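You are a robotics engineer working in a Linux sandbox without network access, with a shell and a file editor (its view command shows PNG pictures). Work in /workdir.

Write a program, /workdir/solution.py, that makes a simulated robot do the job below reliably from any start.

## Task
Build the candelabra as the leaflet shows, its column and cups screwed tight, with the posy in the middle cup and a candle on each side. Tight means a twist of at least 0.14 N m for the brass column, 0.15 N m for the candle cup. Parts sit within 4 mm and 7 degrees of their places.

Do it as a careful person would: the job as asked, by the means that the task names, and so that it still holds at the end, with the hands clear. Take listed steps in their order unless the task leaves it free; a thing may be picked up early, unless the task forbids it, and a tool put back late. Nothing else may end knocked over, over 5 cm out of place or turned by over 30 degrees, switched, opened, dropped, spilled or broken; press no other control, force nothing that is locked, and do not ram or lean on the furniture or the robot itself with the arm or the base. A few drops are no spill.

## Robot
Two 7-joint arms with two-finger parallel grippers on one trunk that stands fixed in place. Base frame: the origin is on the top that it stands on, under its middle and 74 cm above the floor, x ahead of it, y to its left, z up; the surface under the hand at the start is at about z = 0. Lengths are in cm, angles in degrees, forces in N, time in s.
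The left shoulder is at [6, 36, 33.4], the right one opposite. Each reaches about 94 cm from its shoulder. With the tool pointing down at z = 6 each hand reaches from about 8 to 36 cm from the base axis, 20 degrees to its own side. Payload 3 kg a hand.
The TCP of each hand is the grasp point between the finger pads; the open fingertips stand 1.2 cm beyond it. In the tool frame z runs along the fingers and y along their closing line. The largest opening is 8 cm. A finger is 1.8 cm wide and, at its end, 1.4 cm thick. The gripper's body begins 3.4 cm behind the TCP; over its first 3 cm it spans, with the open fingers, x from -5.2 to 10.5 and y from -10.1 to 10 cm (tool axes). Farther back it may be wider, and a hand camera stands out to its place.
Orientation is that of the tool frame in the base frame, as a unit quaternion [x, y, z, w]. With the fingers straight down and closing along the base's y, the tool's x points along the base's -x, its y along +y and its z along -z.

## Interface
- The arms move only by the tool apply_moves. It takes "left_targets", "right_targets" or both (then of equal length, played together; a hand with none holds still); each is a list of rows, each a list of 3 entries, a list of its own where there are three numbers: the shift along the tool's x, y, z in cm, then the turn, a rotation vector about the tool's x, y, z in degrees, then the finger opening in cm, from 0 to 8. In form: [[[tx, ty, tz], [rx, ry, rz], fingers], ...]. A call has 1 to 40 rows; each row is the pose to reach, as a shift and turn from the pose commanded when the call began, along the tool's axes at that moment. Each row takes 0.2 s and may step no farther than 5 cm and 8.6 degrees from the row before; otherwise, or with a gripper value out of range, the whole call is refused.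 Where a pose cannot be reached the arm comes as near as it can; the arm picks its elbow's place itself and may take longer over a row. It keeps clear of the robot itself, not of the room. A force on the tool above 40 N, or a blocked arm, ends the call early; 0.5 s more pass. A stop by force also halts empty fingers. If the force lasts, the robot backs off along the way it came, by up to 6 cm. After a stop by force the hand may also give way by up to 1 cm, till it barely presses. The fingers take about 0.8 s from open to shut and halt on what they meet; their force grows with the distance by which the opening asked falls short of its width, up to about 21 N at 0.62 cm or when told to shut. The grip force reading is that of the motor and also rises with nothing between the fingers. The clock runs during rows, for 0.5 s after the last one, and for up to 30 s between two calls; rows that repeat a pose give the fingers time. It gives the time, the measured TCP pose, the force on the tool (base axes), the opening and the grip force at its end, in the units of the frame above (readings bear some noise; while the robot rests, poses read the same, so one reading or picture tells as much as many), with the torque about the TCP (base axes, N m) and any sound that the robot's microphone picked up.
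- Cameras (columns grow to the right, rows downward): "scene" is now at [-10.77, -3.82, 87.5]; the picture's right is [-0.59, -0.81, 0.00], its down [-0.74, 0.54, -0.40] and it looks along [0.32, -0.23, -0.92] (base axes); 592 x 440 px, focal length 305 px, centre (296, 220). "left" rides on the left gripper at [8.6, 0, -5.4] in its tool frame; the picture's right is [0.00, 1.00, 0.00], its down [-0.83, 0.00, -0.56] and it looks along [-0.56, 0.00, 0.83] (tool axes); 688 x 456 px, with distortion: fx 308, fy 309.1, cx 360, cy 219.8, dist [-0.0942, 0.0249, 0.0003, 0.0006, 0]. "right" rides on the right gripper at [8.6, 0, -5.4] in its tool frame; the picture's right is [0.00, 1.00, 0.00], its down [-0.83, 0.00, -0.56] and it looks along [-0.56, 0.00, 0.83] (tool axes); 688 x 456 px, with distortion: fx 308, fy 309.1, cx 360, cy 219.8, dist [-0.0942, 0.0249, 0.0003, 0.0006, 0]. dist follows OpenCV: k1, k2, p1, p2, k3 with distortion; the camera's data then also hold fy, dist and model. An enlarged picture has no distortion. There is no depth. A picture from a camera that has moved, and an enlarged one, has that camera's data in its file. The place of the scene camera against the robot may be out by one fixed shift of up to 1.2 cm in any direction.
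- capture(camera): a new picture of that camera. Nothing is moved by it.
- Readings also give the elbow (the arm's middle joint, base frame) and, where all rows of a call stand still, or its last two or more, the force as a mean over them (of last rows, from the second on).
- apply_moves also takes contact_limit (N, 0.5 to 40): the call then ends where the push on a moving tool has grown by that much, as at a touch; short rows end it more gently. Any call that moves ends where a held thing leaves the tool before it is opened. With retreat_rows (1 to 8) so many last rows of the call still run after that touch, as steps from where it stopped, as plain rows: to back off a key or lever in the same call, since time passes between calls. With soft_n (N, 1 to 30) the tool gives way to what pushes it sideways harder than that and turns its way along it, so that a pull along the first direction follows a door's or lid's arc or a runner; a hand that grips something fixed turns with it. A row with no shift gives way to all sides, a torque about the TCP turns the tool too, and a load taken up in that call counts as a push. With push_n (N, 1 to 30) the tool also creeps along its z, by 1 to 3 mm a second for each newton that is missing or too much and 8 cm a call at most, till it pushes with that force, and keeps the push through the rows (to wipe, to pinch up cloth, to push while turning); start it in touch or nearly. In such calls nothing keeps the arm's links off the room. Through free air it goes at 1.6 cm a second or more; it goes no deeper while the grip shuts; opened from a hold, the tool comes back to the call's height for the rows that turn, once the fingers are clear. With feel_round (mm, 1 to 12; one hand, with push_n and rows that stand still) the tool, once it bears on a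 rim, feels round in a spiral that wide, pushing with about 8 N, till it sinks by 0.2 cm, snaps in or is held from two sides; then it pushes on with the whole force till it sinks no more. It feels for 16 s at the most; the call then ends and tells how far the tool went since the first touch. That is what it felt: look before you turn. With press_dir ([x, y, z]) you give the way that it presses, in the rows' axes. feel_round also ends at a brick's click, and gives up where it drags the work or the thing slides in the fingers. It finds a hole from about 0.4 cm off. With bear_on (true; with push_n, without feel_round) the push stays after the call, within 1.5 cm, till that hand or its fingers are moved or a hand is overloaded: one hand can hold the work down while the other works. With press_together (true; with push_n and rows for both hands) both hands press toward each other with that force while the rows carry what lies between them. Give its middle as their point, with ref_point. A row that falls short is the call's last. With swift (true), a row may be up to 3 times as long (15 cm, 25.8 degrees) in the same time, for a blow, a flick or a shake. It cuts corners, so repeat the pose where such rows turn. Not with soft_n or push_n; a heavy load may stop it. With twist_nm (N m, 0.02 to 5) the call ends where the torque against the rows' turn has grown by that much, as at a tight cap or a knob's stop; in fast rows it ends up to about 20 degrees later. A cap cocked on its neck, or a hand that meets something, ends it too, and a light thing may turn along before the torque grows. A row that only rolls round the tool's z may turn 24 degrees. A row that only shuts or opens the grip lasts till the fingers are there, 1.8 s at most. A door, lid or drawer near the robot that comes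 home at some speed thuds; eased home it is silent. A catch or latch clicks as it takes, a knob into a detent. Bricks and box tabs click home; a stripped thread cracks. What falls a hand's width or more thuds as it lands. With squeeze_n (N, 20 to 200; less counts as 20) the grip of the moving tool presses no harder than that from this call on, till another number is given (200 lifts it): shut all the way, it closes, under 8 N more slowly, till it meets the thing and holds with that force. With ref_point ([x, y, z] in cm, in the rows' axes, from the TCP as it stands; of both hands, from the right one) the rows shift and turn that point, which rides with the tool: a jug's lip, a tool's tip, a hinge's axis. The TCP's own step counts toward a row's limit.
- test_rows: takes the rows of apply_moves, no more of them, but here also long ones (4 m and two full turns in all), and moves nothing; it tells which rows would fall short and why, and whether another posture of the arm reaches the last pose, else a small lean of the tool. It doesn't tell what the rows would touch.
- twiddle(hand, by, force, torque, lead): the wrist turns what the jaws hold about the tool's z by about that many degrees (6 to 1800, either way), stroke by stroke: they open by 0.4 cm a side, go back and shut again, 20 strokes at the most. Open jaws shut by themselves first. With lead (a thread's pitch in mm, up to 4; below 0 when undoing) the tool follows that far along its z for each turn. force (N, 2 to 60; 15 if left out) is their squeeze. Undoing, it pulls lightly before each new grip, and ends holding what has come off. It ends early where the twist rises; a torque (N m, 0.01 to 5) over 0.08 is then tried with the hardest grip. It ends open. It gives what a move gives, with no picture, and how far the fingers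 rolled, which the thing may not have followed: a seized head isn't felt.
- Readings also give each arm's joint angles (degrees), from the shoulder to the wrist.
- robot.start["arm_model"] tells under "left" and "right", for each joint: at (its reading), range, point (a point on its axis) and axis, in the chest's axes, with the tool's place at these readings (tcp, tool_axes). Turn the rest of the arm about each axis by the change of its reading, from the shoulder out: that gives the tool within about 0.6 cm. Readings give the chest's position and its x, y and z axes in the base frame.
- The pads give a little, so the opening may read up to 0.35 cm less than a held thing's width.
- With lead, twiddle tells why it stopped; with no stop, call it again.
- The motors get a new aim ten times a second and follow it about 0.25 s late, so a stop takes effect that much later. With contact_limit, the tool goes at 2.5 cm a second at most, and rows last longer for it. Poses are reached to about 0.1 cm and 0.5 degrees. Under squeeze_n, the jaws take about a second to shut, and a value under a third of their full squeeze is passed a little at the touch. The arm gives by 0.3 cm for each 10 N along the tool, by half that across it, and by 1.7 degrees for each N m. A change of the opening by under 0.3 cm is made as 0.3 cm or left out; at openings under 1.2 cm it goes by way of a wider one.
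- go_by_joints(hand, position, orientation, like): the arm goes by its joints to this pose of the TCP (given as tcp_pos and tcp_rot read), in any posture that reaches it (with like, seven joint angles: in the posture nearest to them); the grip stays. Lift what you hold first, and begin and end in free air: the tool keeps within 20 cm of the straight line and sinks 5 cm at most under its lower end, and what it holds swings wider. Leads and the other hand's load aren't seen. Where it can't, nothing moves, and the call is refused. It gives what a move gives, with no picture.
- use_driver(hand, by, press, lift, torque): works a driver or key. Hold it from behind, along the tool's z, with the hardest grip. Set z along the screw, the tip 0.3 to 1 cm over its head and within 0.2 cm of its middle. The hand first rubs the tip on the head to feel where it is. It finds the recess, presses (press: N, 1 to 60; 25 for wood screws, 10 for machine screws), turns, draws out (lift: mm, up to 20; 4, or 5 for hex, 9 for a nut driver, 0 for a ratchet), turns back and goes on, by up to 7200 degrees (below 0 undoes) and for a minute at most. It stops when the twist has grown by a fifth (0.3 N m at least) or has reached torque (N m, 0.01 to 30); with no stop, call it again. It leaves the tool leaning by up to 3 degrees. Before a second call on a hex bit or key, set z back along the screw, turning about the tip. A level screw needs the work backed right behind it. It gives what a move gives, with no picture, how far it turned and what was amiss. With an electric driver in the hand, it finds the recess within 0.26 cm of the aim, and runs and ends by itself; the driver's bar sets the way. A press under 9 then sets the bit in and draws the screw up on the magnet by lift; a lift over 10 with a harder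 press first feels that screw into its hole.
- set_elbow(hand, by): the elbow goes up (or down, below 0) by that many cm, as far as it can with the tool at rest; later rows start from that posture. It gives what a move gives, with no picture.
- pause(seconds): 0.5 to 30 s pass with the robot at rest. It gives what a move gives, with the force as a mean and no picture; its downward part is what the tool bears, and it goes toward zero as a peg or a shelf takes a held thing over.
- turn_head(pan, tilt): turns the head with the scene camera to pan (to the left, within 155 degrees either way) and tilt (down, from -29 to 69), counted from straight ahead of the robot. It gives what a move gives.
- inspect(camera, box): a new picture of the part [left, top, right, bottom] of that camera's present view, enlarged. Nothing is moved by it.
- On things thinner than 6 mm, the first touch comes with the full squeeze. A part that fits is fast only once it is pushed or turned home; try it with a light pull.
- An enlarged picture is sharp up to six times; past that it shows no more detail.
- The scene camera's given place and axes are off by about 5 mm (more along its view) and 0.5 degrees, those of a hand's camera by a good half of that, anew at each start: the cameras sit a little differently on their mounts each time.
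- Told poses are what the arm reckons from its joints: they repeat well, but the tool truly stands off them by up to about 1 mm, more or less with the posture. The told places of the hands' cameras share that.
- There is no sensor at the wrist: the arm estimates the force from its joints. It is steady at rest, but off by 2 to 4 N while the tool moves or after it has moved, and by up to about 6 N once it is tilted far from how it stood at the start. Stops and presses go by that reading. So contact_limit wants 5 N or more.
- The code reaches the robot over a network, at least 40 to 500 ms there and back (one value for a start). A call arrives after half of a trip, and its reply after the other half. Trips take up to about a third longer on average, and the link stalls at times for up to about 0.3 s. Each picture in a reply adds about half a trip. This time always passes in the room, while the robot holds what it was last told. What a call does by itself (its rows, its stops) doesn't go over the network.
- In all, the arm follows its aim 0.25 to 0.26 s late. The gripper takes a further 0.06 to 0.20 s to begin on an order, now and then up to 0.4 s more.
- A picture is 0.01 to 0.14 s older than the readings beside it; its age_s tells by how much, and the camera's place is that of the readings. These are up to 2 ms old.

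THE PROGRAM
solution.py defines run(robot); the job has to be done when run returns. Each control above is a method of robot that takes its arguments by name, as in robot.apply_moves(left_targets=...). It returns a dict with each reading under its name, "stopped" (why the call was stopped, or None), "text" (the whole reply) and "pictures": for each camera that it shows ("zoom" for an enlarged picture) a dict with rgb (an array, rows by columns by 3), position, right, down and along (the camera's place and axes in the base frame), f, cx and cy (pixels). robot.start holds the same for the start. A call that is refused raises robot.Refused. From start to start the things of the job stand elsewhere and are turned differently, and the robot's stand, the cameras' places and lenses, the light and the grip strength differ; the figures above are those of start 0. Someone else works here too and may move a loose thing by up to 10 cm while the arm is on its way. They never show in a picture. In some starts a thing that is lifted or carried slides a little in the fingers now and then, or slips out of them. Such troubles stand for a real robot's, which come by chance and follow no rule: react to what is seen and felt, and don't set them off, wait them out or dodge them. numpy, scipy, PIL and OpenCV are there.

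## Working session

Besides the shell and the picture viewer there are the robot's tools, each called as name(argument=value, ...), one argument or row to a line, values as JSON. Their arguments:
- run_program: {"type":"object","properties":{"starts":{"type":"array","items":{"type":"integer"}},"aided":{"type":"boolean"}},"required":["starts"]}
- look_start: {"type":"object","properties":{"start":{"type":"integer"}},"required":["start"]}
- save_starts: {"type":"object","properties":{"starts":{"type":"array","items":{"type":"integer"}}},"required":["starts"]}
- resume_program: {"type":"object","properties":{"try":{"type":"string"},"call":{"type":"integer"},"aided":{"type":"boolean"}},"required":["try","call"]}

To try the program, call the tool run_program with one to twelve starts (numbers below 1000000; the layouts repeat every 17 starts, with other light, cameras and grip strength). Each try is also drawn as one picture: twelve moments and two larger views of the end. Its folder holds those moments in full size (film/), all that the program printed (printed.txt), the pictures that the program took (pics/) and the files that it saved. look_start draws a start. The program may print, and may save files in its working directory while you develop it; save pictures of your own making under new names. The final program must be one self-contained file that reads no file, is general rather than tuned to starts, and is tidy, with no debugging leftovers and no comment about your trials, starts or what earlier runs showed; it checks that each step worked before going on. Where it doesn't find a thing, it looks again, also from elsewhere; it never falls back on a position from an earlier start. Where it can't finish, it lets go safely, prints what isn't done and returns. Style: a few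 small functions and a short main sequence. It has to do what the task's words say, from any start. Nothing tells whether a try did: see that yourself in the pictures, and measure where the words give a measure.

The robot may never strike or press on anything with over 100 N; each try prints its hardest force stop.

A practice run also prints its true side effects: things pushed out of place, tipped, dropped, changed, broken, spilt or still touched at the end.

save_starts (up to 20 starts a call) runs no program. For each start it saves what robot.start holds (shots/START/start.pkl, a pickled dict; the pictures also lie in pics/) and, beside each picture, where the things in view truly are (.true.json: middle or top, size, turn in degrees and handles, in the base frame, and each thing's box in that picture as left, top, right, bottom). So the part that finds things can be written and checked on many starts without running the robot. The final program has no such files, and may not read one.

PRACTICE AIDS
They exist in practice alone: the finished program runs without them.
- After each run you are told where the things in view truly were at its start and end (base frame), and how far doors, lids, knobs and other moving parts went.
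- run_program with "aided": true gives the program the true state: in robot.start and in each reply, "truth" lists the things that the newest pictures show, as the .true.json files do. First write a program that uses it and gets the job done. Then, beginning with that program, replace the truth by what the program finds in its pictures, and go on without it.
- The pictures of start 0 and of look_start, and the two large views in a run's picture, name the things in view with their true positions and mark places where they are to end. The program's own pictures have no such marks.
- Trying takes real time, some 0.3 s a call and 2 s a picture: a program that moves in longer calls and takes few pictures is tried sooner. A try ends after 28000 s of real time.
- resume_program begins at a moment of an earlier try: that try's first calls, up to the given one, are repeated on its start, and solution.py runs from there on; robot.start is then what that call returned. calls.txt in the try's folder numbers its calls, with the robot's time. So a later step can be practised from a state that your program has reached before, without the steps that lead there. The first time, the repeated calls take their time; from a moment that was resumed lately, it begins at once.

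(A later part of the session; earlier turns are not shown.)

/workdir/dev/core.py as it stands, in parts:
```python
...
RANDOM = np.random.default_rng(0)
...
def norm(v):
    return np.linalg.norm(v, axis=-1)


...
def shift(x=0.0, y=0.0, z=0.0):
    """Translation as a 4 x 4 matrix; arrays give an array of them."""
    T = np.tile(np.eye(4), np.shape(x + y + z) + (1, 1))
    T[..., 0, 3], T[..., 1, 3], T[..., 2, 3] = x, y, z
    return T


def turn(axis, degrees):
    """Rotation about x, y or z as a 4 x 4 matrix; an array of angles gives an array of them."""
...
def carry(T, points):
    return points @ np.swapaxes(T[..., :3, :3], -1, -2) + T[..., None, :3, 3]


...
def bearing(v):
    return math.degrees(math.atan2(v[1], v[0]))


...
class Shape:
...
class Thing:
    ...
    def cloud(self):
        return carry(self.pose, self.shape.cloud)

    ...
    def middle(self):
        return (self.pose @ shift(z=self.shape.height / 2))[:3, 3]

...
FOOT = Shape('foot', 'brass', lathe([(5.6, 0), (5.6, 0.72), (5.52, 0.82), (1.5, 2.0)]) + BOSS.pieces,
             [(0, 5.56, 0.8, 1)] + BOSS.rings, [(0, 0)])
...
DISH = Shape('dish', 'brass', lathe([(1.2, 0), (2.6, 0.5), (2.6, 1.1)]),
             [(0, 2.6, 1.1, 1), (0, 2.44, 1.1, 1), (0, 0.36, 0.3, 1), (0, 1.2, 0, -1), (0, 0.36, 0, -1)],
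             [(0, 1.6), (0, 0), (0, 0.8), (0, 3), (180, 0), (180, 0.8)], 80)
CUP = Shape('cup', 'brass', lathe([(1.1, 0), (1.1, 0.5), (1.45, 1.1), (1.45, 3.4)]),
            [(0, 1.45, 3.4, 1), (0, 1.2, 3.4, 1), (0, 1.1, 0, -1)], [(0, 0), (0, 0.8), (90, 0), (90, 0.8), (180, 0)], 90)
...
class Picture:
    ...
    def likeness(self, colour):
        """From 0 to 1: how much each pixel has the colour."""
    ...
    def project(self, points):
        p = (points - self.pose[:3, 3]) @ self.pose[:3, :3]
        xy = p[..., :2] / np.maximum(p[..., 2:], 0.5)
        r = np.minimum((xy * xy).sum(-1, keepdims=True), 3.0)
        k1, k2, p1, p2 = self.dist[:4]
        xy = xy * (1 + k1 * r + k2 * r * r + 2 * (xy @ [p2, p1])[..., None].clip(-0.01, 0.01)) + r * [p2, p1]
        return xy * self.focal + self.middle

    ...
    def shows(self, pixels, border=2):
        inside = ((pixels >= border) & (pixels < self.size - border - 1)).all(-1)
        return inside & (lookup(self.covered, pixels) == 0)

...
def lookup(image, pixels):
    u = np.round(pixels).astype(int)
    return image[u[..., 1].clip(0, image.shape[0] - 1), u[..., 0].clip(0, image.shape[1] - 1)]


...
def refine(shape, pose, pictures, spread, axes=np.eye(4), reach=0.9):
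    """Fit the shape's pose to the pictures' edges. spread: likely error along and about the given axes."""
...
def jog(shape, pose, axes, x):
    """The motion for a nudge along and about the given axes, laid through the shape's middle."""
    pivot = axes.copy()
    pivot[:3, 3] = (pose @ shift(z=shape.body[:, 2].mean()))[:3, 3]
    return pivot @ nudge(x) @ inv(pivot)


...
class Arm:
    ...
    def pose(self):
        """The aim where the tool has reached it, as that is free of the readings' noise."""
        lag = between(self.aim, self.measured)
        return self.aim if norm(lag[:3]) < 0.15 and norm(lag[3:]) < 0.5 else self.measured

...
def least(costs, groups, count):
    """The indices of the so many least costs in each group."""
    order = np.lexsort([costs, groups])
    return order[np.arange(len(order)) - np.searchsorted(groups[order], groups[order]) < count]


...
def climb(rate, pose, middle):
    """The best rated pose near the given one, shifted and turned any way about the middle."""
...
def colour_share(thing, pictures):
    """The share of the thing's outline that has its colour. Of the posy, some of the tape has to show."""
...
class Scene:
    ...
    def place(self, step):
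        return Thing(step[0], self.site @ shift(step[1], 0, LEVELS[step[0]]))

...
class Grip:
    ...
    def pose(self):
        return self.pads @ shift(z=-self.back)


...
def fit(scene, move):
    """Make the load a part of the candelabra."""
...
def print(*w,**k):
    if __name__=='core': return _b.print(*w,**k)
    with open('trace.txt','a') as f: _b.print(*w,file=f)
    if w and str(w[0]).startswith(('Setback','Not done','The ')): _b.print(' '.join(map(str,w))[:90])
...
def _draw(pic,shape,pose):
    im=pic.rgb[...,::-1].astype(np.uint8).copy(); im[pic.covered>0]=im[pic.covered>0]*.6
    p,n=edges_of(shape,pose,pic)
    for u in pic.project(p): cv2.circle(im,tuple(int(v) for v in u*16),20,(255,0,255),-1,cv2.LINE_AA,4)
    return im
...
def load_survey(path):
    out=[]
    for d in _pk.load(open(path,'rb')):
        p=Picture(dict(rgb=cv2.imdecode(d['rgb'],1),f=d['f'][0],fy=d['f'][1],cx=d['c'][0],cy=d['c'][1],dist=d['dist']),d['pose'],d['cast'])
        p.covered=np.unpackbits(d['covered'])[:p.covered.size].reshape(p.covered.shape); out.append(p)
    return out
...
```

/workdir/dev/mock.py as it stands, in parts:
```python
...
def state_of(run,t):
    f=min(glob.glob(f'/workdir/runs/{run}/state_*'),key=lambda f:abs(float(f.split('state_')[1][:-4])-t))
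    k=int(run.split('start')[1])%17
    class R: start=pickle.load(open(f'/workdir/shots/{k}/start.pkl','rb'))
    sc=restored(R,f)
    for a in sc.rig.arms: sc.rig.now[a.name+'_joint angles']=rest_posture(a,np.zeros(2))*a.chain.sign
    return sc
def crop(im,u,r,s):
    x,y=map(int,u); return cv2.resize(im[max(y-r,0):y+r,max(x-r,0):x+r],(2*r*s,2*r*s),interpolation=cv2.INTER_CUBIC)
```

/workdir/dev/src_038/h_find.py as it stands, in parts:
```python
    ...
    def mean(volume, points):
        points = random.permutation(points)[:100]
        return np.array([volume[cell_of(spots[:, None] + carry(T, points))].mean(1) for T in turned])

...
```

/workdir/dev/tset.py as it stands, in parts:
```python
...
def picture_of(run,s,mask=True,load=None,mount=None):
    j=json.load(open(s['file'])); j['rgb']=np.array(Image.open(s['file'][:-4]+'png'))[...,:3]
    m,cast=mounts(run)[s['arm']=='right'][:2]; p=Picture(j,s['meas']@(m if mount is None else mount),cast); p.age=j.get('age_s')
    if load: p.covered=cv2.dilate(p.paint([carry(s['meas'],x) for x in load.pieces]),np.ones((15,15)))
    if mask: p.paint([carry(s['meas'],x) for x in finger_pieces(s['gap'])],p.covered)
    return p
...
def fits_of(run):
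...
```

```bash
cd /workdir && cat dev/tset.py; grep -n "def load_survey" -A14 -r dev/*.py | head -40; grep -n "def _draw" -A14 dev/hooks.py; cat src/a_geom.py | sed -n 1,97p
```

```text
"the close-up fits of a run with their pictures and truth"
from mock import *
import re,os
def calls_of(run):
    f=open(f'/workdir/runs/{run}/calls.pkl','rb'); C=[]
    while 1:
        try: C.append(pickle.load(f))
        except EOFError: return C
def vec(s): return np.array([float(x) for x in re.findall(r'-?\d+\.\d*',s)])
M0=MOUNT
def shots_of(run):
    "per picture: dict(t,file,meas)"
    fs=sorted((f for f in glob.glob(f'/workdir/runs/{run}/pics/*.json') if not os.path.basename(f).startswith('000')),key=lambda f:int(os.path.basename(f).split('_')[0]))
    P=[l.split() for l in open(f'/workdir/runs/{run}/calls.txt')]; P=[l for l in P if l[-1] in('inspect','capture')]; out=[]
    extra=[]
    if os.path.exists(f'/workdir/runs/{run}/calls.pkl'):
        now={}
        for c,a,r in calls_of(run):
            now.update(r)
            if c in('inspect','capture'):
                n=a['camera']; extra.append(dict(arm=n,gap=now.get(n+'_finger_gap',8),read=nudge(np.r_[now[n+'_tcp_pos'],Rotation.from_quat(now[n+'_tcp_rot']).as_rotvec(degrees=True)])))
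    for i,(f,l) in enumerate(zip(fs,P)):
        j=json.load(open(f)); C=np.eye(4); C[:3,:3]=Rotation.from_matrix(np.array([j['right'],j['down'],j['along']]).T).as_matrix(); C[:3,3]=j['position']
        out.append(dict(t=float(l[1])-.1,file=f,meas=C@inv(M0),zoom=l[-1]=='inspect',**(extra[i] if extra else {})))
    return out
_M={}
def mounts(run):
    if run not in _M:
        c=f'/workdir/runs/{run}/recal.pkl'
        if not os.path.exists(c):
            A=pickle.load(open(sorted(glob.glob(f'/workdir/runs/{run}/state_*'))[0],'rb'))['arms']; S=shots_of(run); out=[]
            import core; core.trace=lambda *w:None
            for i in (0,1):
                ps=[]
                for s in S[3*i:3*i+3]:
                    j=json.load(open(s['file'])); j['rgb']=np.array(Image.open(s['file'][:-4]+'png'))[...,:3]; ps.append(Picture(j,MOUNT))
                out.append((true_mount(ps,8.0),A[i][1]))
            pickle.dump(out,open(c,'wb'))
        _M[run]=pickle.load(open(c,'rb'))
    return _M[run]
def picture_of(run,s,mask=True,load=None,mount=None):
    j=json.load(open(s['file'])); j['rgb']=np.array(Image.open(s['file'][:-4]+'png'))[...,:3]
    m,cast=mounts(run)[s['arm']=='right'][:2]; p=Picture(j,s['meas']@(m if mount is None else mount),cast); p.age=j.get('age_s')
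    if load: p.covered=cv2.dilate(p.paint([carry(s['meas'],x) for x in load.pieces]),np.ones((15,15)))
    if mask: p.paint([carry(s['meas'],x) for x in finger_pieces(s['gap'])],p.covered)
    return p
SHP={s.name:s for s in KIT+[SEAT_TOP]}
def fits_of(run):
    "per traced fit: dict(tag,shape,t,mid,moved,q,truth,shots,move)"
    S=[s for s in shots_of(run) if s['zoom']][4:]; out=[]; i=0; move=None
    for l in open(f'/workdir/runs/{run}/trace.txt'):
        if 'MOVE' in l: move=l
        m=re.match(r'\[ *(\d+)\] +(look|load|support|sight) (\w+) (\[.*?\]) moved (\[.*?\]) (\S+)deg q (\S+) x (\S+) *(err .*)?',l)
        y=re.match(r'\[ *(\d+)\] +yaw',l)
        if y and not m:
            t=int(y.group(1))
            while i<len(S) and S[i]['t']<t-.6: i+=1
        if not m: continue
        t=int(m.group(1)); tag=m.group(2)
        while i<len(S) and S[i]['t']<t-(9 if tag=='support' else .6): i+=1
        if tag=='support':
            n=2 if SHP[m.group(3)] in(FOOT,SEAT_TOP,DISH) else 1
            while i+n-1<len(S) and S[i+n-1]['t']<t-.6: i+=1
        else: n=1
        shots=S[i:i+n]; i+=n
        mid=vec(m.group(4))
        for s in shots:
            s.setdefault('arm','left' if ' left ' in move else 'right')
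            if tag=='load': s['gap']=float(m.group(8))
        out.append(dict(run=run,tag=tag,shape=SHP[m.group(3)],t=t,mid=mid,moved=vec(m.group(5)),q=float(m.group(7)),truth=mid-vec(m.group(9)) if m.group(9) else None,shots=shots,move=move))
    return out
RUNS38=[os.path.basename(d) for d in sorted(glob.glob('/workdir/runs/038_start*'))]
def nominal(f):
    m=re.search(r'lean (\S+) z(\S+)',f['move']); name=f['move'].split()[f['move'].split().index('MOVE')+1]; sh=SHP[name]
    lean,z=float(m.group(1)),float(m.group(2))
    c=[g for g in GRIPS[sh] if abs(g.pads[2,3]-z)<.06 and abs(np.degrees(np.arctan2(g.pose[2,0],-g.pose[2,2]))-lean)<.6]
    return Thing(sh,inv(c[0].pose)) if c else None
RUNS=[os.path.basename(d) for d in sorted(glob.glob('/workdir/runs/03[578]_start*'))]
dev/core.py:2211:def load_survey(path):
dev/core.py-2212-    out=[]
dev/core.py-2213-    for d in _pk.load(open(path,'rb')):
dev/core.py-2214-        p=Picture(dict(rgb=cv2.imdecode(d['rgb'],1),f=d['f'][0],fy=d['f'][1],cx=d['c'][0],cy=d['c'][1],dist=d['dist']),d['pose'],d['cast'])
dev/core.py-2215-        p.covered=np.unpackbits(d['covered'])[:p.covered.size].reshape(p.covered.shape); out.append(p)
dev/core.py-2216-    return out
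dev/core.py-2217-_trace=trace
dev/core.py-2218-def trace(*w):
dev/core.py-2219-    _trace(*[x.split(';')[0].replace('stopped in ','').replace('the force on the tool changed by as much as was asked','touch')[:140] if isinstance(x,str) else x for x in w])
dev/core.py-2220-Shape.__repr__=lambda s:s.name
--
dev/hooks.py:61:def load_survey(path):
dev/hooks.py-62-    out=[]
dev/hooks.py-63-    for d in _pk.load(open(path,'rb')):
dev/hooks.py-64-        p=Picture(dict(rgb=cv2.imdecode(d['rgb'],1),f=d['f'][0],fy=d['f'][1],cx=d['c'][0],cy=d['c'][1],dist=d['dist']),d['pose'],d['cast'])
dev/hooks.py-65-        p.covered=np.unpackbits(d['covered'])[:p.covered.size].reshape(p.covered.shape); out.append(p)
dev/hooks.py-66-    return out
dev/hooks.py-67-_trace=trace
dev/hooks.py-68-def trace(*w):
dev/hooks.py-69-    _trace(*[x.split(';')[0].replace('stopped in ','').replace('the force on the tool changed by as much as was asked','touch')[:140] if isinstance(x,str) else x for x in w])
dev/hooks.py-70-Shape.__repr__=lambda s:s.name
22:def _draw(pic,shape,pose):
23-    im=pic.rgb[...,::-1].astype(np.uint8).copy(); im[pic.covered>0]=im[pic.covered>0]*.6
24-    p,n=edges_of(shape,pose,pic)
25-    for u in pic.project(p): cv2.circle(im,tuple(int(v) for v in u*16),20,(255,0,255),-1,cv2.LINE_AA,4)
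26-    return im
27-def _g(g): return 'lean %.0f z%.1f'%(np.degrees(np.arctan2(g.pose[2,0],-g.pose[2,2])),g.pads[2,3])
28-def trace(*w):
29-    head='[%5.0f]'%_S['t']
30-    if len(w)==7 and isinstance(w[1],Shape):
31-        tag,shape,before,pose,q,extra,pics=w
32-        th=Thing(shape,pose); d=th.middle-Thing(shape,before).middle
33-        tr=[np.array(t['centre']) for t in _S['truth'] or [] if t['name']==_N.get(shape.name) and shape.name!='seat']
34-        e=min((th.middle-c for c in tr),key=norm) if tr else None
35-        name='f%04d_%s_%s.jpg'%(_S['t'],tag,shape.name)
36-        quiet=tag=='sight' and q>.5 and _S.get('last')=='stroke'
"""Build the candelabra: column, branch, drip dishes, cups, posy and candles. Lengths in cm."""
import functools
import itertools
import math
from dataclasses import dataclass, replace

import cv2
import numpy as np
from scipy import ndimage
from scipy.spatial import cKDTree
from scipy.spatial.transform import Rotation

UP = np.array([0.0, 0.0, 1.0])
RANDOM = np.random.default_rng(0)


def trace(*words):  # DEV
    print(*words)  # DEV


class Failed(Exception):
    """A step did not work."""


class Refusal(Failed):
    """The robot did not take a call."""


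# ---------------------------------------------------------------- geometry

def norm(v):
    return np.linalg.norm(v, axis=-1)


def unit(v):
    return np.asarray(v, float) / np.maximum(norm(v), 1e-9)[..., None]


def shift(x=0.0, y=0.0, z=0.0):
    """Translation as a 4 x 4 matrix; arrays give an array of them."""
    T = np.tile(np.eye(4), np.shape(x + y + z) + (1, 1))
    T[..., 0, 3], T[..., 1, 3], T[..., 2, 3] = x, y, z
    return T


def turn(axis, degrees):
    """Rotation about x, y or z as a 4 x 4 matrix; an array of angles gives an array of them."""
    a = np.radians(degrees)
    i, j = {'x': (1, 2), 'y': (2, 0), 'z': (0, 1)}[axis]
    T = np.tile(np.eye(4), np.shape(a) + (1, 1))
    T[..., i, i] = T[..., j, j] = np.cos(a)
    T[..., j, i], T[..., i, j] = np.sin(a), -np.sin(a)
    return T


def nudge(x):
    """The pose for a shift x[:3] and a rotation vector x[3:6] in degrees."""
    T = shift(*x[:3])
    T[:3, :3] = Rotation.from_rotvec(x[3:6], degrees=True).as_matrix()
    return T


def between(A, B):
    """The six numbers that nudge pose A into pose B."""
    D = np.linalg.inv(A) @ B
    return np.r_[D[:3, 3], Rotation.from_matrix(D[:3, :3]).as_rotvec(degrees=True)]


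def about(pose, degrees):
    """A turn about the upright line through the pose's origin."""
    return shift(*pose[:3, 3]) @ turn('z', degrees) @ shift(*-pose[:3, 3])


def carry(T, points):
    return points @ np.swapaxes(T[..., :3, :3], -1, -2) + T[..., None, :3, 3]


def angle(a, b):
    return math.degrees(math.acos(np.clip(unit(a) @ unit(b), -1, 1)))


def bearing(v):
    return math.degrees(math.atan2(v[1], v[0]))


def pointing(origin, z):
    """A pose at origin whose z axis is z, reached by the shortest turn."""
    axis = np.cross(UP, z) if angle(UP, z) < 179 else [1, 0, 0]
    return nudge(np.r_[origin, unit(axis) * angle(UP, z)])


def tool_down(heading, lean=0.0):
    """Fingers down, camera toward the heading; a positive lean raises the camera side."""
    return turn('z', heading) @ turn('x', 180) @ turn('y', lean)


inv = np.linalg.inv
```

```bash
cd /workdir && cat > /tmp/sq.py <<'E'
from tset import *
import collections
Q=collections.defaultdict(list)
for f in sorted(glob.glob('/workdir/runs/03[789]_*/survey_*.pkl')):
    run=f.split('/')[3]; t=int(f[-8:-4])
    st=[float(g.split('state_')[1][:-4]) for g in glob.glob(f'/workdir/runs/{run}/state_*')]
    if not any(abs(s-t)<2 for s in st): continue
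    try: sc=state_of(run,t); P=load_survey(f)
    except Exception as e: print(run,t,e); continue
    for th in sc.loose+[sc.place(s) for s in sc.built if len(sc.built)==1]:
        p,q=refine(th.shape,th.pose,P,[0.3,0.3,0.05,0,0,3]); Q[th.shape.name].append((q,run,t,th.middle.round(1).tolist(),round(th.tilt),round(colour_share(Thing(th.shape,p),P),2)))
for n,v in Q.items():
    v.sort(); q=np.array([x[0] for x in v]); print(n,len(v),np.percentile(q,[5,25,50,75]).round(2))
    for x in v[:7]: print('    %.2f'%x[0],*x[1:])
E
time ./py /tmp/sq.py
```

```text
foot 49 [0.46 0.81 0.88 0.94]
    0.44 038_start41 551 [25.7, 2.5, 1.7] 0 0.75
    0.46 038_start41 199 [25.5, 1.4, 1.7] 0 0.64
    0.46 038_start41 462 [25.8, 2.4, 1.7] 0 0.73
    0.46 038_start41 288 [25.8, 2.2, 1.7] 0 0.73
    0.47 038_start41 374 [25.8, 2.2, 1.7] 0 0.68
    0.47 038_start41 638 [25.8, 2.3, 1.7] 0 0.71
    0.62 039_start57 674 [27.7, -1.8, 1.7] 0 0.94
branch 47 [0.8  0.85 0.88 0.91]
    0.75 038_start48 66 [36.8, 2.2, 4.4] 0 0.79
    0.76 037_start7 73 [31.1, 14.0, 3.5] 0 0.72
    0.80 038_start41 462 [30.9, 13.9, 3.5] 0 0.83
    0.80 039_start62 66 [35.9, -1.0, 4.4] 0 0.83
    0.81 037_start13 158 [41.5, 0.9, 1.3] 92 0.7
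    0.81 037_start7 261 [31.1, 13.9, 3.6] 0 0.79
    0.81 038_start42 68 [42.8, 9.8, 3.5] 0 0.81
dish 172 [0.78 0.83 0.86 0.88]
    0.76 037_start13 158 [28.5, 32.3, 2.1] 0 0.86
    0.77 037_start7 73 [38.6, 30.4, 2.2] 0 0.9
    0.77 037_start7 73 [32.0, 32.6, 2.2] 0 0.88
    0.77 039_start61 247 [32.7, 29.9, 2.1] 0 0.9
    0.78 038_start41 199 [31.9, 33.0, 2.1] 0 0.9
    0.78 037_start13 158 [21.6, 32.4, 2.2] 0 0.83
    0.78 038_start41 462 [38.4, 30.6, 2.1] 0 0.9
column 43 [0.84 0.86 0.89 0.91]
    0.80 037_start13 158 [23.3, 6.0, 1.4] 92 0.81
    0.83 037_start4 66 [27.3, -48.0, 1.4] 92 0.79
    0.84 037_start7 73 [11.4, -2.3, 1.4] 92 0.72
    0.84 037_start13 61 [23.6, 13.6, 1.4] 92 0.77
    0.84 038_start41 78 [11.1, -2.6, 1.4] 92 0.77
    0.85 037_start14 202 [1.5, 22.9, 1.4] 92 0.78
    0.85 037_start3 65 [17.1, 0.6, 1.4] 92 0.78
cup 200 [0.75 0.79 0.83 0.88]
    0.70 039_start55 66 [31.2, -12.4, 2.5] 0 0.82
    0.71 037_start7 73 [29.6, 26.6, 2.5] 0 0.73
    0.72 038_start42 68 [35.0, 26.3, 2.5] 0 0.76
    0.74 038_start41 288 [29.6, 26.6, 2.5] 0 0.79
    0.74 038_start41 288 [36.1, 24.1, 2.5] 0 0.77
    0.74 038_start41 551 [29.6, 26.7, 2.5] 0 0.78
    0.74 039_start55 66 [38.1, -12.7, 2.5] 0 0.81
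candle 168 [0.65 0.72 0.75 0.78]
    0.59 037_start13 658 [37.3, -19.2, 7.1] 0 0.77
    0.59 037_start13 658 [30.6, -20.2, 7.1] 0 0.72
    0.62 038_start48 66 [30.1, -16.2, 7.1] 0 0.76
    0.63 038_start49 1277 [32.9, -14.7, 7.1] 0 0.78
    0.63 039_start55 1482 [28.1, -60.0, 7.1] 0 0.78
    0.63 038_start49 1277 [26.2, -15.2, 7.1] 0 0.77
    0.63 039_start55 1482 [21.5, -61.8, 7.1] 0 0.77
posy 84 [0.49 0.87 0.92 0.95]
    0.40 038_start41 551 [5.8, -13.1, 4.7] 0 0.49
    0.48 037_start7 261 [5.7, -13.2, 4.7] 0 0.67
    0.49 037_start7 73 [6.0, -12.5, 4.7] 0 0.51
    0.49 038_start41 199 [5.8, -13.2, 4.7] 0 0.75
    0.49 038_start41 374 [5.8, -13.1, 4.7] 0 0.7
    0.49 038_start41 638 [5.9, -13.3, 4.7] 0 0.67
    0.50 038_start41 462 [5.8, -13.1, 4.7] 0 0.82
real	1m24.771s
user	2m41.982s
sys	0m0.670s
```

```bash
cd /workdir && cat > /tmp/tb.py <<'E'
from tset import *
from core import _draw
def tumbled(thing, pictures):
    """The best fit near a thing that may lie at any slant, on or against something else."""
    shape, middle = thing.shape, np.array([0, 0, thing.shape.height / 2])
    pictures = [picture for picture in pictures if picture.shows(picture.project(thing.middle))]
    box = RANDOM.uniform(shape.cloud.min(0) - 1.2, shape.cloud.max(0) + 1.2, (8000, 3))
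    shell = box[abs(cKDTree(shape.cloud).query(box)[0] - 0.75) < 0.35][:150]
    body = RANDOM.permutation(shape.cloud)[:150]

    def rate(poses):
        inside, outside = (np.mean([lookup(picture.likeness(shape.colour), picture.project(carry(poses, points))).mean(-1)
                                    for picture in pictures], axis=0) for points in (body, shell))
        return inside - outside + 0.3 * carry(poses, body)[..., 2].min(-1).clip(None, 0)

    poses = turn('z', RANDOM.uniform(0, 360, 1500)) @ turn('x', RANDOM.uniform(0, 180, 1500))
    if not shape.round: poses = poses @ turn('z', RANDOM.uniform(0, 180, 1500))
    poses = poses @ shift(*-middle)
    poses = shift(*thing.middle[:2], 0.3 - carry(poses, body)[..., 2].min(-1)) @ poses
    starts = [climb(rate, poses[k], middle) for k in least(-rate(poses), np.arange(1500) % 12, 1)]
    fits = [refine(shape, pose, pictures, [0.2, 0.2, 0.3, 5, 5, 5]) for _, pose in starts]
    print('   ', [(round(float(s[0]),2), round(f[1],2), round(Thing(shape,f[0]).tilt)) for s,f in zip(starts,fits)])
    return max(fits, key=lambda fit: fit[1])
if __name__=='__main__':
  ims=[]
  for f in fits_of('039_start65'):
    if f['tag']=='look' and f['t']>1300:
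        p=picture_of('039_start65',f['shots'][0]); sc=state_of('039_start65',f['t']-30)
        th=min((t for t in sc.loose if t.shape is CUP),key=lambda t:norm(t.middle-f['mid']))
        t=time.time(); pose,q=tumbled(th,[p]); T=Thing(CUP,pose); print(f['t'],round(q,2),(T.middle-f['truth']).round(2),round(T.tilt),round(bearing(pose[:3,2])),round(time.time()-t,1))
        ims.append(_draw(p,CUP,pose))
  for run,t in [('039_start57',182),('039_start57',674),('038_start41',199),('038_start41',551),('039_start61',247)]:
    sc=state_of(run,t); P=load_survey(min(glob.glob(f'/workdir/runs/{run}/survey_*'),key=lambda f:abs(int(f[-8:-4])-t)))
    th=[x for x in sc.things if x.shape is FOOT][0]
    t0=time.time(); pose,q=tumbled(th,P); T=Thing(FOOT,pose); print(run,t,round(refine(FOOT,th.pose,P,[.3,.3,.05,0,0,3])[1],2),round(q,2),T.middle.round(2),round(T.tilt),round(time.time()-t0,1))
    p=min(P,key=lambda p:norm(p.project(T.middle)-p.middle)+1e3*(not p.shows(p.project(T.middle))))
    ims.append(cv2.resize(crop(_draw(p,FOOT,pose),p.project(T.middle),76,3),(688,456)))
  ims=[cv2.resize(i,(459,304)) for i in ims]
  while len(ims)%3: ims.append(ims[0]*0)
  cv2.imwrite('/tmp/m.png',np.vstack([np.hstack(ims[i:i+3]) for i in range(0,len(ims),3)]))
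E
./py /tmp/tb.py
```

```text
    [(0.7, np.float64(0.26), 46), (0.69, np.float64(0.26), 62), (0.69, np.float64(0.26), 62), (0.71, np.float64(0.38), 58), (0.72, np.float64(0.62), 69), (0.7, np.float64(0.84), 65), (0.72, np.float64(0.66), 71), (0.72, np.float64(0.57), 75), (0.71, np.float64(0.53), 74), (0.69, np.float64(0.61), 65), (0.73, np.float64(0.57), 76), (0.71, np.float64(0.68), 63)]
1335 0.84 [ 0.03  0.   -0.09] 65 85 0.9
    [(0.77, np.float64(0.37), 167), (0.73, np.float64(0.35), 161), (0.76, np.float64(0.25), 163), (0.76, np.float64(0.35), 168), (0.75, np.float64(0.25), 168), (0.77, np.float64(0.29), 167), (0.78, np.float64(0.27), 168), (0.76, np.float64(0.32), 169), (0.78, np.float64(0.29), 171), (0.76, np.float64(0.44), 166), (0.77, np.float64(0.25), 173), (0.77, np.float64(0.3), 170)]
1449 0.44 [0.04 0.3  0.46] 166 177 0.9
    [(0.64, np.float64(0.33), 135), (0.61, np.float64(0.48), 93), (0.59, np.float64(0.79), 62), (0.57, np.float64(0.25), 20), (0.57, np.float64(0.24), 19), (0.6, np.float64(0.42), 93), (0.56, np.float64(0.18), 162), (0.6, np.float64(0.42), 93), (0.6, np.float64(0.3), 96), (0.58, np.float64(0.19), 18), (0.61, np.float64(0.41), 91), (0.56, np.float64(0.32), 25)]
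1558 0.79 [-0.03  0.03 -0.07] 62 87 0.8
    [(0.68, np.float64(0.28), 164), (0.65, np.float64(0.31), 159), (0.63, np.float64(0.19), 158), (0.71, np.float64(0.32), 169), (0.65, np.float64(0.36), 167), (0.59, np.float64(0.14), 11), (0.67, np.float64(0.27), 163), (0.67, np.float64(0.28), 165), (0.66, np.float64(0.3), 167), (0.64, np.float64(0.24), 160), (0.64, np.float64(0.3), 168), (0.66, np.float64(0.28), 165)]
1672 0.36 [-0.14 -0.01  0.24] 167 4 0.9
    [(0.68, np.float64(0.29), 93), (0.61, np.float64(0.15), 78), (0.64, np.float64(0.26), 156), (0.68, np.float64(0.24), 99), (0.61, np.float64(0.39), 47), (0.69, np.float64(0.24), 95), (0.66, np.float64(0.19), 19), (0.68, np.float64(0.29), 93), (0.62, np.float64(0.23), 24), (0.69, np.float64(0.24), 86), (0.65, np.float64(0.34), 21), (0.66, np.float64(0.2), 20)]
1785 0.39 [-0.08 -0.13  0.19] 47 96 0.9
    [(0.38, np.float64(0.77), 174), (0.38, np.float64(0.73), 177), (0.39, np.float64(0.76), 175), (0.4, np.float64(0.36), 148), (0.38, np.float64(0.87), 169), (0.4, np.float64(0.97), 17), (0.38, np.float64(0.75), 177), (0.38, np.float64(0.76), 175), (0.38, np.float64(0.83), 172), (0.38, np.float64(0.72), 179), (0.38, np.float64(0.87), 168), (0.38, np.float64(0.77), 174)]
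039_start57 182 0.67 0.97 [27.73 -1.88  3.88] 17 7.1
    [(0.38, np.float64(0.92), 161), (0.39, np.float64(0.92), 161), (0.38, np.float64(0.49), 10), (0.41, np.float64(0.37), 161), (0.39, np.float64(0.88), 163), (0.38, np.float64(0.33), 18), (0.36, np.float64(0.92), 16), (0.39, np.float64(0.41), 9), (0.36, np.float64(0.92), 16), (0.39, np.float64(0.92), 161), (0.39, np.float64(0.91), 161), (0.38, np.float64(0.35), 21)]
039_start57 674 0.62 0.92 [27.66 -2.02  3.87] 16 7.2
    [(0.25, np.float64(0.38), 117), (0.22, np.float64(0.38), 149), (0.27, np.float64(0.4), 155), (0.25, np.float64(0.41), 118), (0.35, np.float64(0.7), 14), (0.35, np.float64(0.71), 14), (0.26, np.float64(0.44), 131), (0.26, np.float64(0.35), 130), (0.32, np.float64(0.79), 8), (0.27, np.float64(0.55), 148), (0.24, np.float64(0.42), 44), (0.26, np.float64(0.54), 49)]
038_start41 199 0.46 0.79 [25.79  6.1   1.93] 8 8.0
    [(0.33, np.float64(0.41), 4), (0.33, np.float64(0.41), 3), (0.33, np.float64(0.38), 14), (0.32, np.float64(0.52), 2), (0.32, np.float64(0.46), 7), (0.33, np.float64(0.42), 4), (0.33, np.float64(0.43), 2), (0.33, np.float64(0.4), 3), (0.31, np.float64(0.47), 136), (0.33, np.float64(0.41), 5), (0.33, np.float64(0.41), 3), (0.33, np.float64(0.4), 4)]
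038_start41 551 0.44 0.52 [26.01  5.3   2.27] 2 7.8
    [(0.36, np.float64(0.34), 156), (0.36, np.float64(0.36), 147), (0.36, np.float64(0.3), 153), (0.36, np.float64(0.81), 7), (0.35, np.float64(0.4), 145), (0.37, np.float64(0.34), 165), (0.36, np.float64(0.3), 157), (0.35, np.float64(0.44), 150), (0.37, np.float64(0.37), 165), (0.36, np.float64(0.37), 165), (0.36, np.float64(0.32), 155), (0.36, np.float64(0.35), 148)]
039_start61 247 0.83 0.81 [23.39  6.21  1.82] 7 7.4
```

View /tmp/m.png

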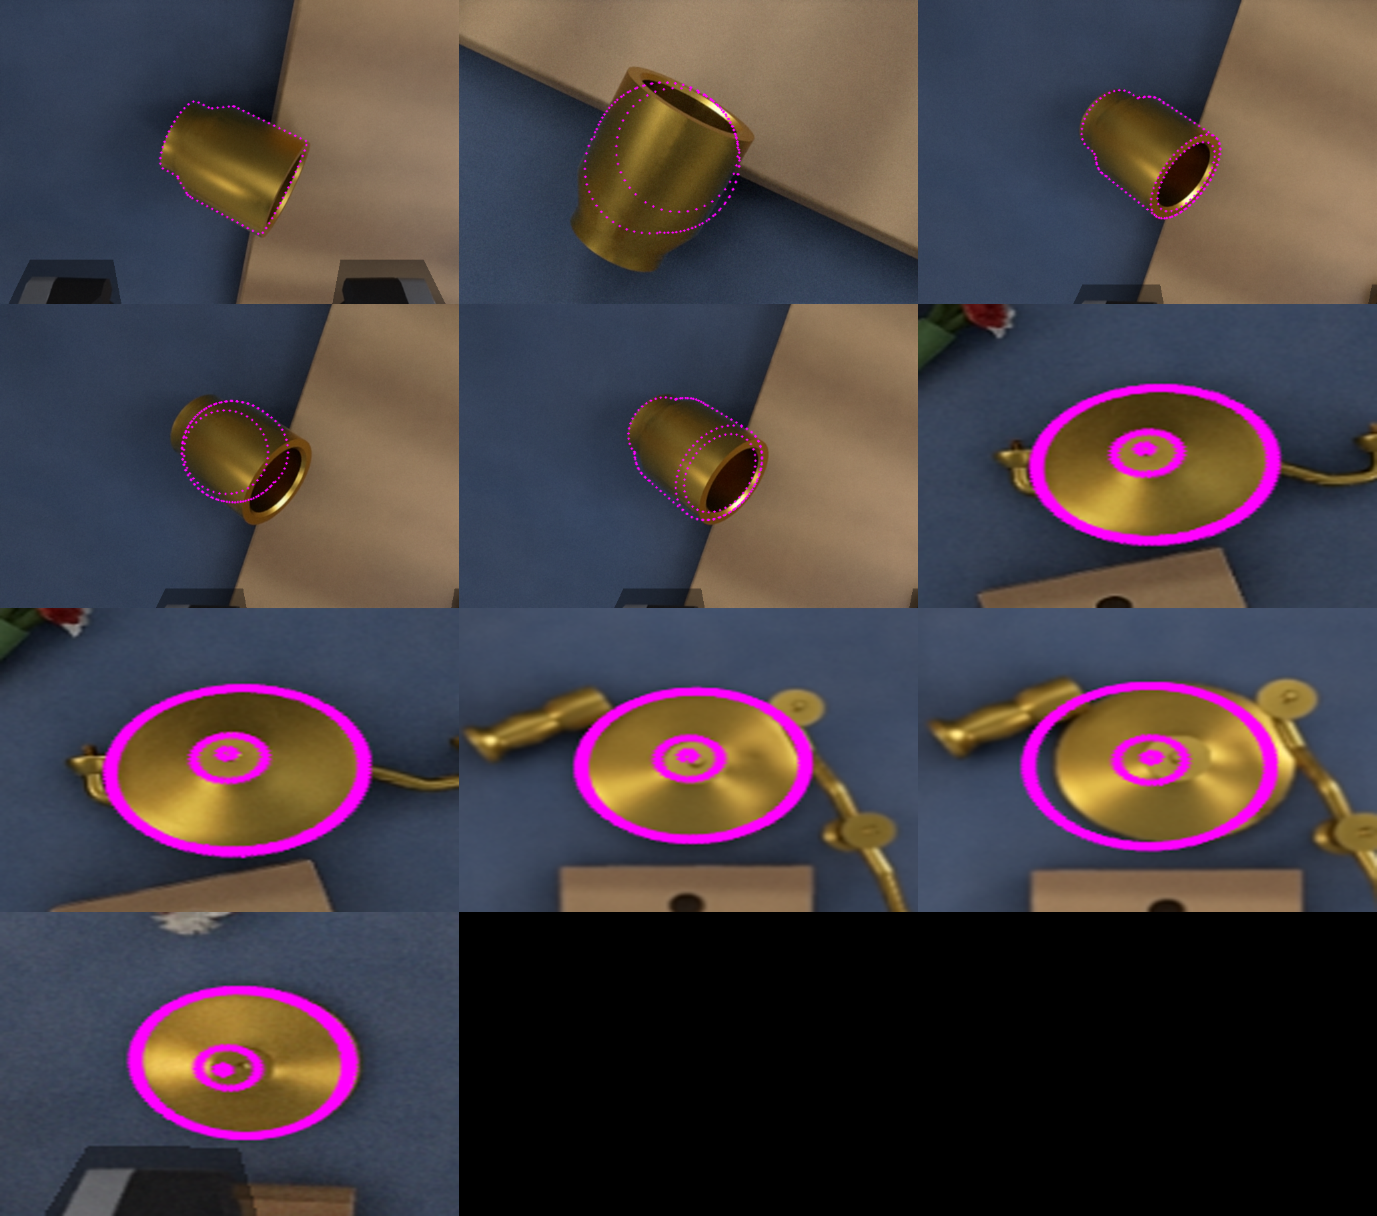

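```bash
cd /workdir && cat > /tmp/tb2.py <<'E'
from tset import *
from core import _draw
def slanted(thing, pictures, count):
    """The best fit for a thing that may lie at a slant, on or against something else. A small one may lie any way."""
    shape, spread = thing.shape, [0.25, 0.25, 0.3, 5, 5, 4]
    pictures = [picture for picture in pictures if picture.shows(picture.project(thing.middle))]
    fits = []
    for _ in range(count):
        swing = RANDOM.normal(0, 15, 3) * RANDOM.choice([1, 6] if shape in (DISH, CUP) else [1])
        pose = jog(shape, thing.pose, np.eye(4), np.r_[0, 0, 0, swing]) @ thing.pose
        lowest = carry(pose, shape.cloud)[:, 2].min()
        fits.append(refine(shape, shift(z=RANDOM.choice([0, 0, 0.8]) - lowest) @ pose, pictures, spread))
    fits.sort(key=lambda fit: -fit[1])
    print('   ', [(round(float(f[1]),2), round(Thing(shape,f[0]).tilt)) for f in fits[:8]])
    fits = [refine(shape, pose, pictures, spread) for pose, _ in fits[:count // 12]] + fits[:1]
    return max(fits, key=lambda fit: fit[1])
if __name__=='__main__':
  for f in fits_of('039_start65'):
    if f['tag']=='look' and f['t']>1300:
        p=picture_of('039_start65',f['shots'][0]); sc=state_of('039_start65',f['t']-30)
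        th=min((t for t in sc.loose if t.shape is CUP),key=lambda t:norm(t.middle-f['mid']))
        for _ in range(2):
          t=time.time(); pose,q=slanted(th,[p],250); T=Thing(CUP,pose); print(f['t'],round(q,2),(T.middle-f['truth']).round(2),round(T.tilt),round(bearing(pose[:3,2])),round(time.time()-t,1))
  for run,t in [('039_start57',182),('039_start57',674),('039_start61',247)]:
    sc=state_of(run,t); P=load_survey(min(glob.glob(f'/workdir/runs/{run}/survey_*'),key=lambda f:abs(int(f[-8:-4])-t)))
    th=[x for x in sc.things if x.shape is FOOT][0]
    for _ in range(2):
      t0=time.time(); pose,q=slanted(th,P,60); T=Thing(FOOT,pose); print(run,t,round(refine(FOOT,th.pose,P,[.3,.3,.05,0,0,3])[1],2),round(q,2),T.middle.round(2),round(T.tilt),round(time.time()-t0,1))
E
./py /tmp/tb2.py
```

```text
    [(0.68, 66), (0.57, 76), (0.47, 67), (0.47, 83), (0.46, 101), (0.46, 95), (0.45, 71), (0.41, 70)]
1335 0.84 [-0.01 -0.   -0.04] 65 85 2.3
    [(0.8, 66), (0.62, 69), (0.54, 67), (0.54, 60), (0.53, 83), (0.52, 68), (0.51, 102), (0.5, 96)]
1335 0.81 [-0.03 -0.01  0.  ] 66 85 2.2
    [(0.41, 173), (0.4, 98), (0.39, 86), (0.38, 147), (0.38, 93), (0.37, 141), (0.36, 52), (0.36, 123)]
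1449 0.48 [-0.03 -0.02  0.36] 72 87 2.4
    [(0.51, 73), (0.46, 112), (0.4, 93), (0.38, 103), (0.38, 51), (0.37, 158), (0.37, 108), (0.37, 108)]
1449 0.51 [ 0.08 -0.03  0.46] 73 90 2.3
    [(0.87, 62), (0.87, 63), (0.86, 63), (0.85, 62), (0.71, 64), (0.67, 64), (0.56, 66), (0.55, 64)]
1558 0.93 [-0.09  0.03  0.1 ] 63 87 2.2
    [(0.88, 63), (0.87, 63), (0.67, 62), (0.65, 63), (0.58, 103), (0.56, 79), (0.53, 64), (0.5, 94)]
1558 0.92 [-0.08  0.03  0.08] 62 87 2.3
    [(0.93, 63), (0.91, 63), (0.85, 62), (0.73, 63), (0.69, 65), (0.65, 65), (0.63, 75), (0.56, 102)]
1672 0.93 [-0.08  0.03  0.12] 63 87 2.3
    [(0.84, 62), (0.6, 64), (0.53, 64), (0.5, 53), (0.5, 104), (0.49, 63), (0.48, 96), (0.47, 84)]
1672 0.91 [-0.09  0.03  0.14] 63 87 2.3
    [(0.9, 62), (0.71, 64), (0.7, 64), (0.69, 64), (0.63, 77), (0.57, 62), (0.56, 64), (0.56, 64)]
1785 0.93 [-0.06  0.05  0.11] 62 87 2.3
    [(0.83, 62), (0.74, 63), (0.7, 64), (0.62, 61), (0.58, 62), (0.53, 106), (0.51, 75), (0.51, 52)]
1785 0.9 [-0.05  0.05  0.08] 62 87 2.2
    [(0.97, 16), (0.97, 17), (0.97, 16), (0.97, 16), (0.97, 16), (0.97, 16), (0.97, 15), (0.97, 17)]
039_start57 182 0.67 0.97 [27.71 -1.87  3.82] 16 11.9
    [(0.98, 16), (0.97, 16), (0.97, 17), (0.97, 17), (0.97, 17), (0.97, 17), (0.97, 17), (0.97, 17)]
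039_start57 182 0.67 0.98 [27.71 -1.86  3.82] 16 12.7
    [(0.95, 15), (0.95, 16), (0.95, 15), (0.95, 15), (0.94, 18), (0.94, 15), (0.94, 15), (0.93, 19)]
039_start57 674 0.62 0.95 [27.66 -2.    3.83] 15 13.5
    [(0.95, 15), (0.95, 16), (0.95, 15), (0.94, 15), (0.94, 15), (0.93, 15), (0.93, 15), (0.93, 15)]
039_start57 674 0.62 0.95 [27.67 -2.01  3.84] 15 13.2
    [(0.87, 3), (0.87, 6), (0.87, 1), (0.87, 1), (0.87, 2), (0.87, 1), (0.86, 2), (0.86, 1)]
039_start61 247 0.83 0.87 [23.42  6.75  1.62] 3 14.4
    [(0.87, 1), (0.87, 1), (0.87, 2), (0.87, 1), (0.87, 1), (0.87, 3), (0.86, 3), (0.86, 1)]
039_start61 247 0.83 0.87 [23.46  6.73  1.6 ] 1 15.0
```

```bash
cd /workdir && cat > /tmp/tb2.py <<'E'
from tset import *
from core import _draw
def slanted(thing, pictures, count):
    """The best fit for a thing that may lie at a slant, on or against something else. A small one may lie any way."""
    shape, fits = thing.shape, []
    for swing in (15, 90 if shape in (DISH, CUP) else 15, 15, 10, 6):
        starts = [thing.pose, *(pose for pose, _ in fits[:4])]
        for pose in itertools.islice(itertools.cycle(starts), count):
            pose = jog(shape, pose, np.eye(4), RANDOM.normal(0, [0.2, 0.2, 0, swing, swing, min(swing, 150 / shape.span)])) @ pose
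            lowest = carry(pose, shape.cloud)[:, 2].min()
            fits.append(refine(shape, shift(z=RANDOM.choice([0, 0, 0.8]) - lowest) @ pose, pictures, [0.25, 0.25, 0.3, 5, 5, 4]))
        fits.sort(key=lambda fit: -fit[1])
        if fits[0][1] > 0.85:
            break
    return fits[0]
Shape.span=property(lambda s:np.ptp(s.cloud,axis=0).max())
if __name__=='__main__':
  for f in fits_of('039_start65'):
    if f['tag']=='look' and f['t']>1300:
        p=picture_of('039_start65',f['shots'][0]); sc=state_of('039_start65',f['t']-30)
        th=min((t for t in sc.loose if t.shape is CUP),key=lambda t:norm(t.middle-f['mid']))
        for _ in range(3):
          t=time.time(); pose,q=slanted(th,[p],150); T=Thing(CUP,pose); print(f['t'],round(q,2),(T.middle-f['truth']).round(2),round(T.tilt),round(bearing(pose[:3,2])),round(time.time()-t,1))
        if f['t']==1449: cv2.imwrite('/tmp/m.png',_draw(p,CUP,pose))
  for run,t in [('039_start57',182),('039_start57',674),('039_start61',247)]:
    sc=state_of(run,t); P=load_survey(min(glob.glob(f'/workdir/runs/{run}/survey_*'),key=lambda f:abs(int(f[-8:-4])-t)))
    th=[x for x in sc.things if x.shape is FOOT][0]
    for _ in range(2):
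      t0=time.time(); pose,q=slanted(th,P,10); T=Thing(FOOT,pose); print(run,t,round(refine(FOOT,th.pose,P,[.3,.3,.05,0,0,3])[1],2),round(q,2),T.middle.round(2),round(T.tilt),round(time.time()-t0,1))
E
./py /tmp/tb2.py
```

```text
1335 0.89 [-0.07  0.02  0.1 ] 62 87 1.2
1335 0.89 [-0.08  0.02  0.11] 62 86 1.2
1335 0.89 [-0.05  0.02  0.06] 61 88 3.9
1449 0.9 [-0.05  0.06 -0.08] 62 87 5.6
1449 0.92 [-0.05  0.06 -0.06] 62 87 4.7
1449 0.91 [-0.05  0.06 -0.05] 62 88 4.2
1558 0.9 [-0.08  0.03  0.08] 62 87 1.3
1558 0.87 [-0.09  0.03  0.1 ] 63 87 1.3
1558 0.91 [-0.09  0.03  0.1 ] 62 87 1.3
1672 0.88 [-0.07  0.03  0.06] 62 87 1.4
1672 0.91 [-0.07  0.03  0.08] 62 87 1.3
1672 0.91 [-0.08  0.03  0.14] 63 87 1.3
1785 0.89 [-0.05  0.04  0.12] 62 87 4.6
1785 0.9 [-0.05  0.05  0.09] 62 87 1.3
1785 0.88 [-0.07  0.04  0.16] 63 87 1.4
039_start57 182 0.67 0.96 [27.72 -1.87  3.82] 16 2.4
039_start57 182 0.67 0.97 [27.72 -1.88  3.84] 16 2.3
039_start57 674 0.62 0.94 [27.67 -2.02  3.86] 16 2.2
039_start57 674 0.62 0.93 [27.65 -2.03  3.9 ] 16 2.3
039_start61 247 0.83 0.88 [23.46  6.73  1.6 ] 1 2.7
039_start61 247 0.83 0.87 [23.5   6.69  1.68] 2 2.7
```

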